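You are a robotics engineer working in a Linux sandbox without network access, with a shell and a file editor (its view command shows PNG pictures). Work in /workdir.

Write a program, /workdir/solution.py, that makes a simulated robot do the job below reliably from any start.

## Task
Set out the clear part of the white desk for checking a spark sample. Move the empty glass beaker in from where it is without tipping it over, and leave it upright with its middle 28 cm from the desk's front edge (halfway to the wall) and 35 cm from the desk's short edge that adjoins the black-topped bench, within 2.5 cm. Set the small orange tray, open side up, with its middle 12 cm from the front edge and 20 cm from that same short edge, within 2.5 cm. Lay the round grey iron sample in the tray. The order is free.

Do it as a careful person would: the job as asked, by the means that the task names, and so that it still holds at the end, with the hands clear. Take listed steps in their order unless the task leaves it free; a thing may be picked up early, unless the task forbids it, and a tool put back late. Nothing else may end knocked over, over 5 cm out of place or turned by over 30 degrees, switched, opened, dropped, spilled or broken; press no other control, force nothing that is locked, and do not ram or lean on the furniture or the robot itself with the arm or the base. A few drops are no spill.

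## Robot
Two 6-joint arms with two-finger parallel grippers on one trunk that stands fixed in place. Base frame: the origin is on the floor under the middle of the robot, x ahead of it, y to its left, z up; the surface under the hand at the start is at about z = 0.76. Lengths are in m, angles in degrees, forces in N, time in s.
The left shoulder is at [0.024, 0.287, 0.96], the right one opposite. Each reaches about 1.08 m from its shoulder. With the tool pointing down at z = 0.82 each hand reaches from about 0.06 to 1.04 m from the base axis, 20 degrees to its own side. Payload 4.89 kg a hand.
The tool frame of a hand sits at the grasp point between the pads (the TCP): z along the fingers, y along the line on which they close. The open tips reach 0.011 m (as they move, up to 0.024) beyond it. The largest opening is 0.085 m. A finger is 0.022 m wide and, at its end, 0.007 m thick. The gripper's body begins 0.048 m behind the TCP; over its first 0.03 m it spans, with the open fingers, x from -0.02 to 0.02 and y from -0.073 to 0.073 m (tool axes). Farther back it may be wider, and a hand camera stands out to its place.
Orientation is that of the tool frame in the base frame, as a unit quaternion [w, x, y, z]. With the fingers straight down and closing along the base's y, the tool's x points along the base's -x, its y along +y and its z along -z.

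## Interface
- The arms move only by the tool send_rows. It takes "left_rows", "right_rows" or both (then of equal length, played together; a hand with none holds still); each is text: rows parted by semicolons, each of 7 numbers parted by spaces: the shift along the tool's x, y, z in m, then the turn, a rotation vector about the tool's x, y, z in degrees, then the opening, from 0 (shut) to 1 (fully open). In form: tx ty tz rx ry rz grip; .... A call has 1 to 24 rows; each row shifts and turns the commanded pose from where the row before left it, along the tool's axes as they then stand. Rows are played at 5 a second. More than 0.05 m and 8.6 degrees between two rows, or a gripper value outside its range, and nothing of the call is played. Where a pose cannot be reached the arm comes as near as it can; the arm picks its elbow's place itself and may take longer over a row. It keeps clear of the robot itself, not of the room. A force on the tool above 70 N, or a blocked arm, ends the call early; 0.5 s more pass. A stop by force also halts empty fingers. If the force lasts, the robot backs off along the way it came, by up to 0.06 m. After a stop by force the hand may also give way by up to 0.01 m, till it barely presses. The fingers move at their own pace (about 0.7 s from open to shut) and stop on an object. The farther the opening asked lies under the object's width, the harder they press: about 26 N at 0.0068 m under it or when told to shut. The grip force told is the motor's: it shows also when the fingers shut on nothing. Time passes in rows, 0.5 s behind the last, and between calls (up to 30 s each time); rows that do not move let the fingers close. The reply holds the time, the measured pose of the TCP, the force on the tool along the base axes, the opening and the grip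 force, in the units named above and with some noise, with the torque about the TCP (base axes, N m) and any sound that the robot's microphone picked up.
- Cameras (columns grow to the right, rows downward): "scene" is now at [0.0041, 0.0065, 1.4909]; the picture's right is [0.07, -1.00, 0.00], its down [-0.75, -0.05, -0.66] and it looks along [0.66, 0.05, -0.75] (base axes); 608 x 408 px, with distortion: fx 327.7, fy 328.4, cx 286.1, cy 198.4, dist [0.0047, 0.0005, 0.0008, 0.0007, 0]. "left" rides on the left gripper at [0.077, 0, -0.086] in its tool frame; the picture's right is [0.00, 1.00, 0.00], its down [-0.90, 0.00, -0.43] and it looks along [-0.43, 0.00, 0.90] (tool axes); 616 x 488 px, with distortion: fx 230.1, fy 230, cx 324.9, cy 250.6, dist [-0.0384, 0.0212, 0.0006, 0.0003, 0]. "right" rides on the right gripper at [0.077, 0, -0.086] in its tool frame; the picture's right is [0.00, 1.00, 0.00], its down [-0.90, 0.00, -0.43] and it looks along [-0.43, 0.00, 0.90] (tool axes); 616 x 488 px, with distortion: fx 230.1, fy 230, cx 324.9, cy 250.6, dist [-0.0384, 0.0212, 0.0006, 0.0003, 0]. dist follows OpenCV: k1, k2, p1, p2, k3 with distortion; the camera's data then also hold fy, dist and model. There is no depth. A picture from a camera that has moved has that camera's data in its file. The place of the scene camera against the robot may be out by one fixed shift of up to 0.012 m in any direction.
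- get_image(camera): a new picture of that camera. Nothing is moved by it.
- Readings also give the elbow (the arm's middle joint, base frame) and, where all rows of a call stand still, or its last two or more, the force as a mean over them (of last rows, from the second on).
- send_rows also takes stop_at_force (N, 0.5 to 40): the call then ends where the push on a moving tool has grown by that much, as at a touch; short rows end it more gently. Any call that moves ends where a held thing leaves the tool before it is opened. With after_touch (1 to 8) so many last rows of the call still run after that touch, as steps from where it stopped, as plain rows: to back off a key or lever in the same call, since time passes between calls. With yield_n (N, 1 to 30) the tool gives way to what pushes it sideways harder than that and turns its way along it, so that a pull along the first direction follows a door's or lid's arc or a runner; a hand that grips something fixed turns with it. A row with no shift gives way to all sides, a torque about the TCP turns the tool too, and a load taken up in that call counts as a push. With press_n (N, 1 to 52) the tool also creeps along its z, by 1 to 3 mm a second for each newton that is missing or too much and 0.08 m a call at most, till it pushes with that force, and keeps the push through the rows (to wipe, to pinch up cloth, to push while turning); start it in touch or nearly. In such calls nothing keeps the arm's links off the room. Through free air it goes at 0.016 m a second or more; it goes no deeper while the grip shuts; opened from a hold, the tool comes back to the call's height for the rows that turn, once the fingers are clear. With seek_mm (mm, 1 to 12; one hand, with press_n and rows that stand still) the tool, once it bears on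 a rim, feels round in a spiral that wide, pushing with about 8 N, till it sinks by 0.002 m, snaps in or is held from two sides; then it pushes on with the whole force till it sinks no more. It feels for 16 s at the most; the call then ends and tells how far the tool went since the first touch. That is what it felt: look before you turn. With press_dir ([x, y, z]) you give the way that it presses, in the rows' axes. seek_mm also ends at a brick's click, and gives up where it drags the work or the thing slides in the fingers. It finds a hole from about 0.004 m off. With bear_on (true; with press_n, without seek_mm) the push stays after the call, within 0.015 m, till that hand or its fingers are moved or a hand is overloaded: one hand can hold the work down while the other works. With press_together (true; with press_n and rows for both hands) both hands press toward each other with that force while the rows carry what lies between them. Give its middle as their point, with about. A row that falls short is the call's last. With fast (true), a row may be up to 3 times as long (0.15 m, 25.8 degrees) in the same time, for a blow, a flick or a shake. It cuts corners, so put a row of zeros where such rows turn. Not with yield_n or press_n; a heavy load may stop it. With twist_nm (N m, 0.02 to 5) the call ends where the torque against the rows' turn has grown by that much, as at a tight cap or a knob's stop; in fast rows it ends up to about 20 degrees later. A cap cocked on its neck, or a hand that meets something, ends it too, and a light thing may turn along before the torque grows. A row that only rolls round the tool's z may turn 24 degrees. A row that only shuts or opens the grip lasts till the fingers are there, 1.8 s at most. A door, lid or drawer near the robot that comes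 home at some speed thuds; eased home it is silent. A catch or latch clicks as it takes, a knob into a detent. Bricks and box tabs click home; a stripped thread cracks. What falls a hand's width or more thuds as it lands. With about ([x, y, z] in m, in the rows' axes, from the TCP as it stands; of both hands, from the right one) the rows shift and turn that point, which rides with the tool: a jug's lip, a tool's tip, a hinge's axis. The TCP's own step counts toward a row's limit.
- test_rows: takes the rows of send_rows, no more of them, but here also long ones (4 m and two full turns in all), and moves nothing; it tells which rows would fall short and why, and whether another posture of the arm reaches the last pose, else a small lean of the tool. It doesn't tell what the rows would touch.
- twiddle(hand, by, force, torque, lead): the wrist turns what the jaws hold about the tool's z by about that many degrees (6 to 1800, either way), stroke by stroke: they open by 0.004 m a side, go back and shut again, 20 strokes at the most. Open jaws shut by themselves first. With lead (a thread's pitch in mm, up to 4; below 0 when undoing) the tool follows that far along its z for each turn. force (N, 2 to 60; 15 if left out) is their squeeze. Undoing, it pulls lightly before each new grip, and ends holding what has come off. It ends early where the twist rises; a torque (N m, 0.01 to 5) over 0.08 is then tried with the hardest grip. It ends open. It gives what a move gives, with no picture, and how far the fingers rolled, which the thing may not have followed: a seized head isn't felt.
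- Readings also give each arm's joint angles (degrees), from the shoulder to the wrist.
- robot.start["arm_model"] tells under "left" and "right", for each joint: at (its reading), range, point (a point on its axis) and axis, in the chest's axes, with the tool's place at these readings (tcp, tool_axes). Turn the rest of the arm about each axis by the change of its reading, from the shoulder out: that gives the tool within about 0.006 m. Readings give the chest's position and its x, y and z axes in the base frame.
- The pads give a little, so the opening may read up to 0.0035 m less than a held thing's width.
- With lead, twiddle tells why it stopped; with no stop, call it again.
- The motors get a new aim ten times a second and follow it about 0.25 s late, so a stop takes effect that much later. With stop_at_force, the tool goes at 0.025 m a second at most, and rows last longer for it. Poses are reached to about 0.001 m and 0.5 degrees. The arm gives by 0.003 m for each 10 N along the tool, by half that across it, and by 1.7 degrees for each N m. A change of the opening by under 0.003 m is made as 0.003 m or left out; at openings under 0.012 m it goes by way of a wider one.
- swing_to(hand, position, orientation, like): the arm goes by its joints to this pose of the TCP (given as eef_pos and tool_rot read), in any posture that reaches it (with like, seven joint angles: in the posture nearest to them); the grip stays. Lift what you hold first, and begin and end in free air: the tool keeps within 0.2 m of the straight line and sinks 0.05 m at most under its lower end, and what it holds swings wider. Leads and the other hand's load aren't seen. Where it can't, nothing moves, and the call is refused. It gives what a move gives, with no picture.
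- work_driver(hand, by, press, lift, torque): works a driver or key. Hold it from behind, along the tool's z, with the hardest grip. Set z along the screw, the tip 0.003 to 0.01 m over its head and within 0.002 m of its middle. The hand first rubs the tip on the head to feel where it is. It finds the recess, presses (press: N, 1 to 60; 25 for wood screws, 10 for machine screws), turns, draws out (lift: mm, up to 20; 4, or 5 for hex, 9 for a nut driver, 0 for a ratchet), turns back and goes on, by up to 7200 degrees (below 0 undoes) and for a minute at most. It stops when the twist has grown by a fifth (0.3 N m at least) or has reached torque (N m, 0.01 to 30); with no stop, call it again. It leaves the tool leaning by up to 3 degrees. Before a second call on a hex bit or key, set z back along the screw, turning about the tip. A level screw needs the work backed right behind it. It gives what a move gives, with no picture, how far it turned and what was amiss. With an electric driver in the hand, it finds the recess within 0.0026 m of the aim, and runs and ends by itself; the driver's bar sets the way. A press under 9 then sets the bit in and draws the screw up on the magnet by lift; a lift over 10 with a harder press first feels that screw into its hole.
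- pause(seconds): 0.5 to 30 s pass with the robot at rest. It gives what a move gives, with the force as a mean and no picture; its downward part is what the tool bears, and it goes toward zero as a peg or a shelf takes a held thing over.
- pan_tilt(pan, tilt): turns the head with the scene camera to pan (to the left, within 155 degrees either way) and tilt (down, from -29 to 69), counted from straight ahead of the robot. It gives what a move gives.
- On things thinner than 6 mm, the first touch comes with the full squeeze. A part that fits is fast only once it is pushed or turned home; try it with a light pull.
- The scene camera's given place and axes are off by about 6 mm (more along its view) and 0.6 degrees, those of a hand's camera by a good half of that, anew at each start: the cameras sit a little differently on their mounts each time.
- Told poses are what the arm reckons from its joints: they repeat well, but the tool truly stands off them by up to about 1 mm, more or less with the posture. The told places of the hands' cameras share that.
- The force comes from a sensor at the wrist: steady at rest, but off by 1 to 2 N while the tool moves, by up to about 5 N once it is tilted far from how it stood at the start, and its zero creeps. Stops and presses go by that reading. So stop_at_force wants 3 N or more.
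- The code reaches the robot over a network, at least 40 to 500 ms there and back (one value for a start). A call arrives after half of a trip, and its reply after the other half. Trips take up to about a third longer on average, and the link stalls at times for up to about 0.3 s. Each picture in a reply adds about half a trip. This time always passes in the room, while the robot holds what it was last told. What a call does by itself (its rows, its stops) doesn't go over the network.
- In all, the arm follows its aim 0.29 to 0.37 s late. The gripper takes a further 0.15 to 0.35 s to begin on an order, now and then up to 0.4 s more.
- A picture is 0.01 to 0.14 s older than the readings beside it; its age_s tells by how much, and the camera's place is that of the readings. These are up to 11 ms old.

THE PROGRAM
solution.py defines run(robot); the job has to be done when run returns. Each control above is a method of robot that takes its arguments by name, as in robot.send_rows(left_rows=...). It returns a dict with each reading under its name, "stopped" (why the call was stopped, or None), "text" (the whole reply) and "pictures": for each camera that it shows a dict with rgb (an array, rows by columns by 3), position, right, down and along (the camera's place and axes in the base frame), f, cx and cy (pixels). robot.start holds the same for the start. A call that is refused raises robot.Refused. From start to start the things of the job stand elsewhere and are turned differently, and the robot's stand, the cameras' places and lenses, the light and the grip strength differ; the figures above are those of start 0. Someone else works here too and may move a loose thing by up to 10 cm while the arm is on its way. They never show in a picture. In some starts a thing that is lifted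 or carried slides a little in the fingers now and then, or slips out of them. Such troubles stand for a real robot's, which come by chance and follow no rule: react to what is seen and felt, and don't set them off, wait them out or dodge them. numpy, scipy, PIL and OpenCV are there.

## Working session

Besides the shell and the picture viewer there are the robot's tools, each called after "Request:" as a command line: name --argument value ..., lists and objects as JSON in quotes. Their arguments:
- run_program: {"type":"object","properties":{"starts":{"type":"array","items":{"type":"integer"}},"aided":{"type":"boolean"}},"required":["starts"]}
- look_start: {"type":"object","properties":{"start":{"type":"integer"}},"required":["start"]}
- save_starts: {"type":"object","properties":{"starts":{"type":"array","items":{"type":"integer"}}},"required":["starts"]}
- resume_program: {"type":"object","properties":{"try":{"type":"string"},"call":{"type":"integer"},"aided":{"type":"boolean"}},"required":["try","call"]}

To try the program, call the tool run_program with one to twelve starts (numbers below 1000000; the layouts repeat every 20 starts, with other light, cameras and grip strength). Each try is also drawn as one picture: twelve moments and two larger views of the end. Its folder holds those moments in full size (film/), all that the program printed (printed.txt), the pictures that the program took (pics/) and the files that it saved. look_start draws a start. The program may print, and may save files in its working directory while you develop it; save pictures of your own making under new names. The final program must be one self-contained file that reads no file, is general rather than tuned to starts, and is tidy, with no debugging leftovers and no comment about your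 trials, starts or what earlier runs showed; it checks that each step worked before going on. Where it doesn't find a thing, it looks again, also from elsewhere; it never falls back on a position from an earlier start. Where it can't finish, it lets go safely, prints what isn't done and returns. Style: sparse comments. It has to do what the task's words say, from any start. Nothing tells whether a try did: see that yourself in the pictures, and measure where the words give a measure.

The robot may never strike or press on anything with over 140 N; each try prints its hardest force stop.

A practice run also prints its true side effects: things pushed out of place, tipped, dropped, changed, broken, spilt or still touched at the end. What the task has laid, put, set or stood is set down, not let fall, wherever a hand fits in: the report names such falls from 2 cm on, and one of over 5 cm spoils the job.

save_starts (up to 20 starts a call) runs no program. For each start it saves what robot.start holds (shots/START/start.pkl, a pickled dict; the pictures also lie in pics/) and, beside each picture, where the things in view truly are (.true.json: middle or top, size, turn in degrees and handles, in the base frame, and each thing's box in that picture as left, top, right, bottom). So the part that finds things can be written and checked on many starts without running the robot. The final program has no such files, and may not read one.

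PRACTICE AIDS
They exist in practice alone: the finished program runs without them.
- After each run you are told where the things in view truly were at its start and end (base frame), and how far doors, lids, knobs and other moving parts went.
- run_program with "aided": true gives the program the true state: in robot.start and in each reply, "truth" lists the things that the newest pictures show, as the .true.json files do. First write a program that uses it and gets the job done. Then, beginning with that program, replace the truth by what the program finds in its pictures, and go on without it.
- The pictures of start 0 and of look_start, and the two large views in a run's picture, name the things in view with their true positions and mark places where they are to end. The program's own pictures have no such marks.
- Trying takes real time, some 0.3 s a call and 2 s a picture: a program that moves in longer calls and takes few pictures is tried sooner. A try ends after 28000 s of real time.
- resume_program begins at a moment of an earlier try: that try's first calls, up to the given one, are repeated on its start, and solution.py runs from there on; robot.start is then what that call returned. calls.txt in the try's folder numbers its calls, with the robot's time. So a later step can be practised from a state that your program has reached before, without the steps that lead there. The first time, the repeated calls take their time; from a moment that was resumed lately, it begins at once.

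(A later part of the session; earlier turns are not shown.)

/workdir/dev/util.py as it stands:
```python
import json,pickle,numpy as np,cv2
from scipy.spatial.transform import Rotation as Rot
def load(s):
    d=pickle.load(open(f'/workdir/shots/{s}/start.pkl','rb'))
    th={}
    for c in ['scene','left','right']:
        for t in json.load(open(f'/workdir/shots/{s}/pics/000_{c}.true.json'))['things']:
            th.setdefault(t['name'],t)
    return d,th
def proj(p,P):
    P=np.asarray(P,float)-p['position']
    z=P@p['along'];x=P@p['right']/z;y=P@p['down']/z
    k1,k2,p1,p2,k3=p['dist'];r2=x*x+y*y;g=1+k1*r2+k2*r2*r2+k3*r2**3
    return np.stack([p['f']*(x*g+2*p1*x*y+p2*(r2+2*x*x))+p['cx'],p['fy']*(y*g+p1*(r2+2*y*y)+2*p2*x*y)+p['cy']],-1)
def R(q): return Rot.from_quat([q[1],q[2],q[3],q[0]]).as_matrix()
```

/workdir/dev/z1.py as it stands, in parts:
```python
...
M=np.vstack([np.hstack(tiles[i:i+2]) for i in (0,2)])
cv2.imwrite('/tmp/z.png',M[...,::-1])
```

Request:
run_program --starts '[0]' --aided true

```text
start 0: the program ran to its end; ended at 40 s after 24 calls; force stops 0; side effects: none; picture: runs/002_start0/film.png
truly, at the start (base frame, m): lab beaker middle [0.559, -0.265, 0.807], turned -169.0 degrees; spectrometer desk top top [0.72, -0.01, 0.76], turned -90.0 degrees; small sample tray middle [0.866, -0.041, 0.772], turned -90.0 degrees; spark sample middle [0.649, -0.155, 0.769], turned -151.0 degrees; bench cloth middle [0.513, 0.568, 0.901], its own corners [[0.4, 0.657, 0.901], [0.422, 0.461, 0.901], [0.619, 0.482, 0.901], [0.597, 0.678, 0.901]], 100% lying open
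truly, at the end (base frame, m): lab beaker middle [0.559, -0.265, 0.807], turned -169.0 degrees; spectrometer desk top top [0.72, -0.01, 0.76], turned -90.0 degrees; small sample tray middle [0.866, -0.041, 0.772], turned -90.0 degrees; spark sample middle [0.649, -0.155, 0.769], turned -151.0 degrees; bench cloth middle [0.513, 0.568, 0.901], its own corners [[0.4, 0.657, 0.901], [0.422, 0.461, 0.901], [0.619, 0.482, 0.901], [0.597, 0.678, 0.901]], 100% lying open
truly, parts that move: focus knob turns from 0 (shut) to 270 (open) degrees: 0 at the start, 0 to 0 on the way, 0 at the end; metallurgical microscope power switch turns from 0 (shut) to 24 (open) degrees: -0 at the start, -0 to -0 on the way, -0 at the end
 73.1, 121.2, 89.8, 33.0]
right_elbow: [0.3219, -0.243, 1.2438]
right joints allow a turn about the tool's z of: [140.0, -200.0]
chest position: [0.0001, -0.0, 0.96]
chest axes: [[1.0, 0.0, 0.0], [0.0, 1.0, 0.0], [0.0, 0.0, 1.0]]
head pan, tilt: [-6.0, 46.0]
go right [0.62, 0.1, 0.8] 0 -> 35.6 [0.6206, 0.1, 0.8008] [-0.001, 0.002, 1.0, -0.002] None [] 1.6
t: 35.6
left_eef_pos: [0.3999, 0.4495, 1.1003]
left_tool_rot: [0.001, 0.0, 1.0, 0.0]
left_contact_force: [0.1, 0.2, 0.0]
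left_wrist_torque: [-0.01, 0.0, 0.0]
left_grip_width: 0.0852
left_finger_force: 0.1
left_joint angles: [-28.1, -24.9, 0.0, 115.3, 90.5, 90.0, -28.1]
left_elbow: [-0.0941, 0.33, 1.346]
right_eef_pos: [0.6206, 0.1, 0.8008]
right_tool_rot: [-0.001, 0.002, 1.0, -0.002]
right_contact_force: [0.5, -0.1, 0.0]
right_wrist_torque: [0.02, 0.08, 0.0]
right_grip_width: 0.0
right_finger_force: 20.7
right_joint angles: [32.8, 48.2, 0.0, 72.5, 120.5, 90.2, 33.1]
right_elbow: [0.3229, -0.2418, 1.2428]
right joints allow a turn about the tool's z of: [140.0, -200.0]
chest position: [0.0001, -0.0, 0.96]
chest axes: [[1.0, 0.0, 0.0], [0.0, 1.0, 0.0], [0.0, 0.0, 1.0]]
head pan, tilt: [-6.0, 46.0]
go right [0.62, 0.1, 0.775] 0 -> 37.5 [0.6194, 0.1001, 0.7844] [-0.001, -0.003, 1.0, -0.003] stopped in row 1 (right hand): the force on the tool changed by as much as was asked; the commanded pose now lies on the row's line, as far along as the tool got [] 2.5
t: 37.5
left_eef_pos: [0.3999, 0.4495, 1.1002]
left_tool_rot: [0.001, 0.0, 1.0, 0.0]
left_contact_force: [0.2, 0.2, 0.2]
left_wrist_torque: [-0.02, 0.02, 0.0]
left_grip_width: 0.0852
left_finger_force: 0.0
left_joint angles: [-28.1, -24.9, 0.0, 115.3, 90.5, 89.9, -28.1]
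left_elbow: [-0.0941, 0.33, 1.346]
right_eef_pos: [0.6194, 0.1001, 0.7844]
right_tool_rot: [-0.001, -0.003, 1.0, -0.003]
right_contact_force: [1.0, -0.4, 0.6]
right_wrist_torque: [0.07, 0.1, 0.01]
right_grip_width: 0.0
right_finger_force: 21.0
right_joint angles: [32.9, 49.3, 0.0, 73.2, 122.3, 90.2, 32.6]
right_elbow: [0.327, -0.2388, 1.237]
right joints allow a turn about the tool's z of: [140.0, -200.0]
chest position: [0.0001, -0.0, 0.96]
chest axes: [[1.0, 0.0, 0.0], [0.0, 1.0, 0.0], [0.0, 0.0, 1.0]]
head pan, tilt: [-6.0, 46.0]
stopped in row 1 (right hand): the force on the tool changed by as much as was asked; the commanded pose now lies on the row's line, as far along as the tool got
go right [0.62, 0.1, 0.95] 0 -> 39.6 [0.6198, 0.0989, 0.9498] [0.002, 0.002, 1.0, 0.003] None [] 2.9
```

```bash
cd /workdir; ls runs/002_start0 runs/002_start0/*/; grep -E "^(go|pic|\[|\{|stopped|row|all|right arm|All)" runs/002_start0/printed.txt | cut -c1-420; echo; grep -n -i -B1 -A3 "short\|reach" runs/002_start0/printed.txt | cut -c1-400 | head -30; head -5 runs/002_start0/calls.txt | cut -c1-200
```

```text
runs/002_start0:
calls.txt
film
film.png
log.pkl
pics
printed.txt
solution.py

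runs/002_start0/film/:
00_0s.png
01_6s.png
02_7s.png
03_7s.png
04_13s.png
05_18s.png
06_26s.png
07_27s.png
08_33s.png
09_33s.png
10_40s.png
11_40s.png

runs/002_start0/pics/:
000_left.json
000_left.png
000_right.json
000_right.png
000_scene.json
000_scene.png
002_left.json
002_left.png
006_scene.json
006_scene.png
008_right.json
008_right.png
013_right.json
013_right.png
015_right.json
015_right.png
018_right.json
018_right.png
021_right.json
021_right.png
022_scene.json
022_scene.png
go left [0.56, 0.15, 1.02] 0 -> 1.7 [0.5601, 0.1499, 1.0201] [0.0, 0.0, 1.0, -0.001] None [] 1.9
['stopped', 'text', 't', 'left_eef_pos', 'left_tool_rot', 'left_contact_force', 'left_wrist_torque', 'left_grip_width', 'left_finger_force', 'left_joint angles', 'left_elbow', 'right_eef_pos', 'right_tool_rot', 'right_contact_force', 'right_wrist_torque', 'right_grip_width', 'right_finger_force', 'right_joint angles', 'right_elbow', "left joints allow a turn about the tool's z of", 'chest position', 'chest axes', 'he
pic left ['stopped', 'text', 'taken', 'truth', 'pictures'] 1.0
[ 0.0779      0.0002284  -0.08580063] [-0.4305      0.0022052   0.90259739]
go left [0.4, 0.45, 1.1] 0 -> 6.4 [0.3996, 0.4492, 1.1001] [0.002, 0.0, 1.0, -0.002] None [] 3.5
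pic scene ['stopped', 'text', 'taken', 'truth', 'pictures'] 1.0
go right [0.62, -0.1, 1.02] 0 -> 9.6 [0.6197, -0.1003, 1.0198] [0.0, 0.0, 1.0, 0.001] None [] 3.3
pic right ['stopped', 'text', 'taken', 'truth', 'pictures'] 0.9
[ 0.0778     -0.0005272  -0.08640123] [-4.30000000e-01  5.94197006e-04  9.02902994e-01]
{'stopped': None, 'every row is in reach': '', 'truth': [{'name': 'lab beaker', 'centre': [0.559, -0.265, 0.807], 'size': [0.075, 0.071, 0.095], 'yaw': -169.0, 'tilt': 0, 'foot_top_z': [0.76, 0.855]}, {'name': 'spectrometer desk top', 'top': [0.72, -0.01, 0.76], 'size': [0.52, 0.36], 'yaw': -90.0}, {'name': 'small sample tray', 'centre': [0.866, -0.041, 0.772], 'size': [0.115, 0.075, 0.024], 'yaw': -90.0, 'tilt': 0, 
go right [0.62, 0.1, 0.9] 0 -> 13.1 [0.6195, 0.0997, 0.9001] [-0.001, 0.0, 1.0, -0.001] None [] 2.8
pic right ['stopped', 'text', 'taken', 'truth', 'pictures'] 0.9
[ 0.07797324 -0.00077324 -0.08654285] [-4.30506143e-01 -1.93857012e-04  9.02642988e-01]
go right [0.62, 0.1, 0.9] 90 -> 18.0 [0.6196, 0.0994, 0.8996] [0.001, -0.706, 0.708, -0.001] None [] 4.9
pic right ['stopped', 'text', 'taken', 'truth', 'pictures'] 0.9
[ 0.07710359  0.00103804 -0.08620359] [-4.31402868e-01  8.72285341e-04  9.02102868e-01]
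go right [0.62, 0.1, 0.9] 0 -> 21.9 [0.6203, 0.1006, 0.8995] [-0.001, -0.002, 1.0, -0.002] None [] 4.4
pic right ['stopped', 'text', 'taken', 'truth', 'pictures'] 0.7
[ 0.07767411 -0.00033534 -0.08634356] [-4.30603329e-01  2.93079762e-04  9.02543211e-01]
go right [0.62, 0.1, 0.9] -90 -> 25.8 [0.62, 0.1001, 0.8999] [0.0, 0.708, 0.706, 0.0] None [] 4.2
pic right ['stopped', 'text', 'taken', 'truth', 'pictures'] 1.0
[ 0.07629743 -0.00101584 -0.0866    ] [-0.42889687  0.00171329  0.9034    ]
pic scene ['stopped', 'text', 'taken', 'truth', 'pictures'] 1.0
go right [0.62, 0.1, 0.8] 0 -> 30.2 [0.6204, 0.1005, 0.7992] [-0.002, -0.002, 1.0, 0.001] None [] 4.1
go right [0.62, 0.1, 0.765] 0 -> 32.6 [0.6202, 0.0997, 0.7712] [0.002, -0.001, 1.0, 0.0] stopped in row 1 (right hand): the force on the tool changed by as much as was asked; the commanded pose now lies on the row's line, as far along as the tool got [] 2.7
stopped in row 1 (right hand): the force on the tool changed by as much as was asked; the commanded pose now lies on the row's line, as far along as the tool got
go right [0.62, 0.1, 0.8] 0 -> 34.4 [0.6195, 0.1001, 0.7996] [0.0, 0.002, 1.0, 0.002] None [] 2.3
go right [0.62, 0.1, 0.8] 0 -> 35.6 [0.6206, 0.1, 0.8008] [-0.001, 0.002, 1.0, -0.002] None [] 1.6
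go right [0.62, 0.1, 0.775] 0 -> 37.5 [0.6194, 0.1001, 0.7844] [-0.001, -0.003, 1.0, -0.003] stopped in row 1 (right hand): the force on the tool changed by as much as was asked; the commanded pose now lies on the row's line, as far along as the tool got [] 2.5
stopped in row 1 (right hand): the force on the tool changed by as much as was asked; the commanded pose now lies on the row's line, as far along as the tool got
go right [0.62, 0.1, 0.95] 0 -> 39.6 [0.6198, 0.0989, 0.9498] [0.002, 0.002, 1.0, 0.003] None [] 2.9

51-[ 0.0778     -0.0005272  -0.08640123] [-4.30000000e-01  5.94197006e-04  9.02902994e-01]
52:right hand would fall short: row 9, 10 (row 9: joint 3 at its end (1 is at the shoulder); short by 0.034 m and 0.0 degrees; no clear posture reaches the last pose from here; it does with the tool turned by [21.0, -21.0, 0.0] degrees about the base axes)
53:{'stopped': None, 'every row is in reach': '', 'truth': [{'name': 'lab beaker', 'centre': [0.559, -0.265, 0.807], 'size': [0.075, 0.071, 0.095], 'yaw': -169.0, 'tilt': 0, 'foot_top_z': [0.76, 0.855]}, {'name': 'spectrometer desk top', 'top': [0.72, -0.01, 0.76], 'size': [0.52, 0.36], 'yaw': -90.0}, {'name': 'small sample tray', 'centre': [0.866, -0.041, 0.772], 'size': [0.115, 0.075, 0.024], 'y
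54-go right [0.62, 0.1, 0.9] 0 -> 13.1 [0.6195, 0.0997, 0.9001] [-0.001, 0.0, 1.0, -0.001] None [] 2.8
55-pic right ['stopped', 'text', 'taken', 'truth', 'pictures'] 0.9
56-[ 0.07797324 -0.00077324 -0.08654285] [-4.30506143e-01 -1.93857012e-04  9.02642988e-01]
1 1.7 s send_rows
2 2.0 s get_image
3 3.5 s pan_tilt
4 6.4 s send_rows
5 6.7 s get_image
```

View /workdir/runs/002_start0/film.png

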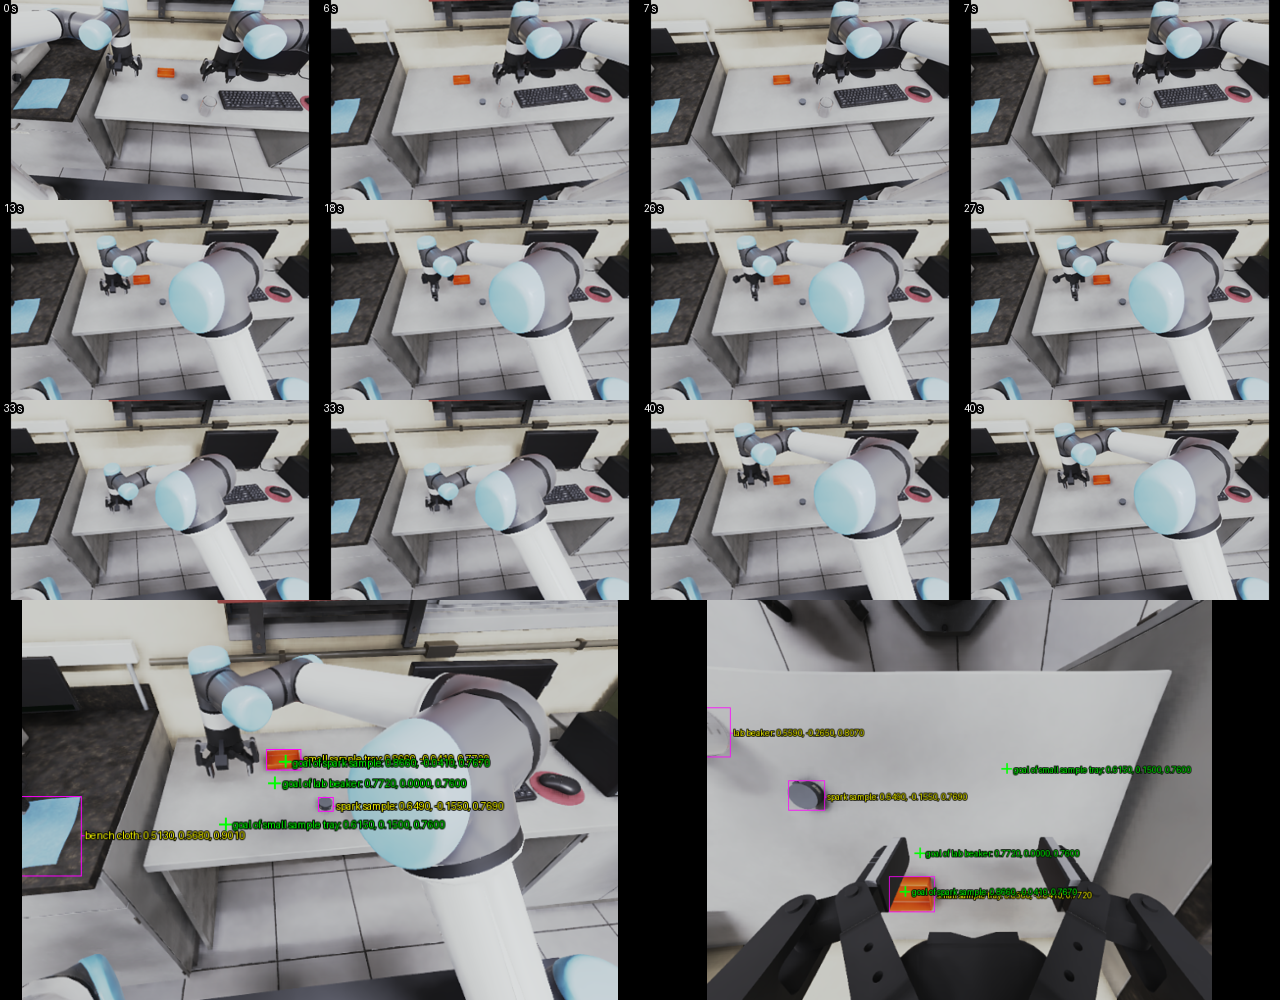

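```bash
cd /workdir; cat > solution.py <<'E'
import numpy as np, pickle, time
from scipy.spatial.transform import Rotation as Rot
def R(q): return Rot.from_quat([q[1],q[2],q[3],q[0]]).as_matrix()
def down(yaw): return Rot.from_euler('z',yaw,degrees=True).as_matrix()@np.diag([-1.,1,-1])
def run(robot):
    st={'r':robot.start}
    log=[]
    def rows(h,p,T,g):
        r=st['r'];p0=np.array(r[h+'_eef_pos']);T0=R(r[h+'_tool_rot'])
        rv=Rot.from_matrix(T0.T@T).as_rotvec();d=np.array(p)-p0
        n=int(max(1,np.ceil(np.linalg.norm(d)/.035),np.ceil(np.degrees(np.linalg.norm(rv))/7)))
        out=[]
        for i in range(n):
            Ti=T0@Rot.from_rotvec(rv*i/n).as_matrix()
            out.append(' '.join('%.5f'%v for v in [*(Ti.T@d/n),*np.degrees(rv/n),g]))
        return ';'.join(out)
    def go(h,p,T,g=1,**k):
        r=robot.send_rows(**{h+'_rows':rows(h,p,T,g)},**k);st['r']=r
        print('go',h,p,'->',r['t'],r[h+'_eef_pos'],r[h+'_tool_rot'],r['stopped'])
    def pic(c):
        r=robot.get_image(camera=c);log.append((r['pictures'][c],st['r']))
    go('right',[.55,-.12,.98],down(0))
    T=Rot.from_euler('y',-25,degrees=True).as_matrix()@down(0)
    T=Rot.from_euler('z',-90,degrees=True).as_matrix()@Rot.from_euler('y',-55,degrees=True).as_matrix()@down(0)
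    go('left',[.55,.10,1.04],T)
    pic('left')
    go('right',[.55,-.12,.98],down(90))
    pic('left')
    go('right',[.55,-.12,.98],down(90),.5)
    go('right',[.55,-.12,.98],down(90),.5)
    pic('left')
    pickle.dump(log,open('log.pkl','wb'))
E
```

```text
(no output)
```

Request:
run_program --starts '[0]' --aided true

```text
start 0: the program ran to its end; ended at 14 s after 8 calls; force stops 0; side effects: none; picture: runs/003_start0/film.png
truly, at the start (base frame, m): lab beaker middle [0.559, -0.265, 0.807], turned -169.0 degrees; spectrometer desk top top [0.72, -0.01, 0.76], turned -90.0 degrees; small sample tray middle [0.866, -0.041, 0.772], turned -90.0 degrees; spark sample middle [0.649, -0.155, 0.769], turned -151.0 degrees; bench cloth middle [0.513, 0.568, 0.901], its own corners [[0.4, 0.657, 0.901], [0.422, 0.461, 0.901], [0.619, 0.482, 0.901], [0.597, 0.678, 0.901]], 100% lying open
truly, at the end (base frame, m): lab beaker middle [0.559, -0.265, 0.807], turned -169.0 degrees; spectrometer desk top top [0.72, -0.01, 0.76], turned -90.0 degrees; small sample tray middle [0.866, -0.041, 0.772], turned -90.0 degrees; spark sample middle [0.649, -0.155, 0.769], turned -151.0 degrees
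go right [0.55, -0.12, 0.98] -> 1.6 [0.5501, -0.1195, 0.9801] [0.0, 0.0, 1.0, -0.001] None
go left [0.55, 0.1, 1.04] -> 5.6 [0.5497, 0.1, 1.0397] [0.328, 0.626, 0.629, -0.325] None
go right [0.55, -0.12, 0.98] -> 9.6 [0.55, -0.1197, 0.9802] [0.0, -0.707, 0.708, -0.001] None
go right [0.55, -0.12, 0.98] -> 11.9 [0.55, -0.1197, 0.9802] [0.001, -0.706, 0.708, -0.002] None
go right [0.55, -0.12, 0.98] -> 13.0 [0.5505, -0.1207, 0.9796] [0.004, 0.709, -0.705, -0.001] None
```

```bash
cd /workdir/dev; cat > z2.py <<'E'
from util import *
log=pickle.load(open('../runs/003_start0/log.pkl','rb'))
out=[]
for i,(p,r) in enumerate(log):
    T=R(r['right_tool_rot']);t=np.array(r['right_eef_pos'])
    a=np.arange(-.13,.13,.0005);z=np.arange(-.26,.04,.0005)
    A,Z=np.meshgrid(a,z)
    P=np.stack([A,0*A,Z],-1) if i==0 else np.stack([0*A,A,Z],-1)
    uv=proj(p,P@T.T+t).astype(np.float32)
    im=cv2.remap(p['rgb'],uv[...,0],uv[...,1],cv2.INTER_CUBIC)
    im=(255*(im/255.)**.6).astype(np.uint8)
    for v in np.arange(-.12,.121,.02):
        c=int((v+.13)/.0005);im[::4,c]=(255,0,0);cv2.putText(im,'%d'%round(v*100),(c-8,595),0,.4,(255,0,0))
    for v in np.arange(-.24,.021,.02):
        c=int((v+.26)/.0005);im[c,::4]=(255,0,0);cv2.putText(im,'%d'%round(v*100),(0,c),0,.4,(255,0,0))
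    out.append(im)
cv2.imwrite('/tmp/z.png',np.hstack(out)[...,::-1])
E
python3 z2.py
```

```text
(no output)
```

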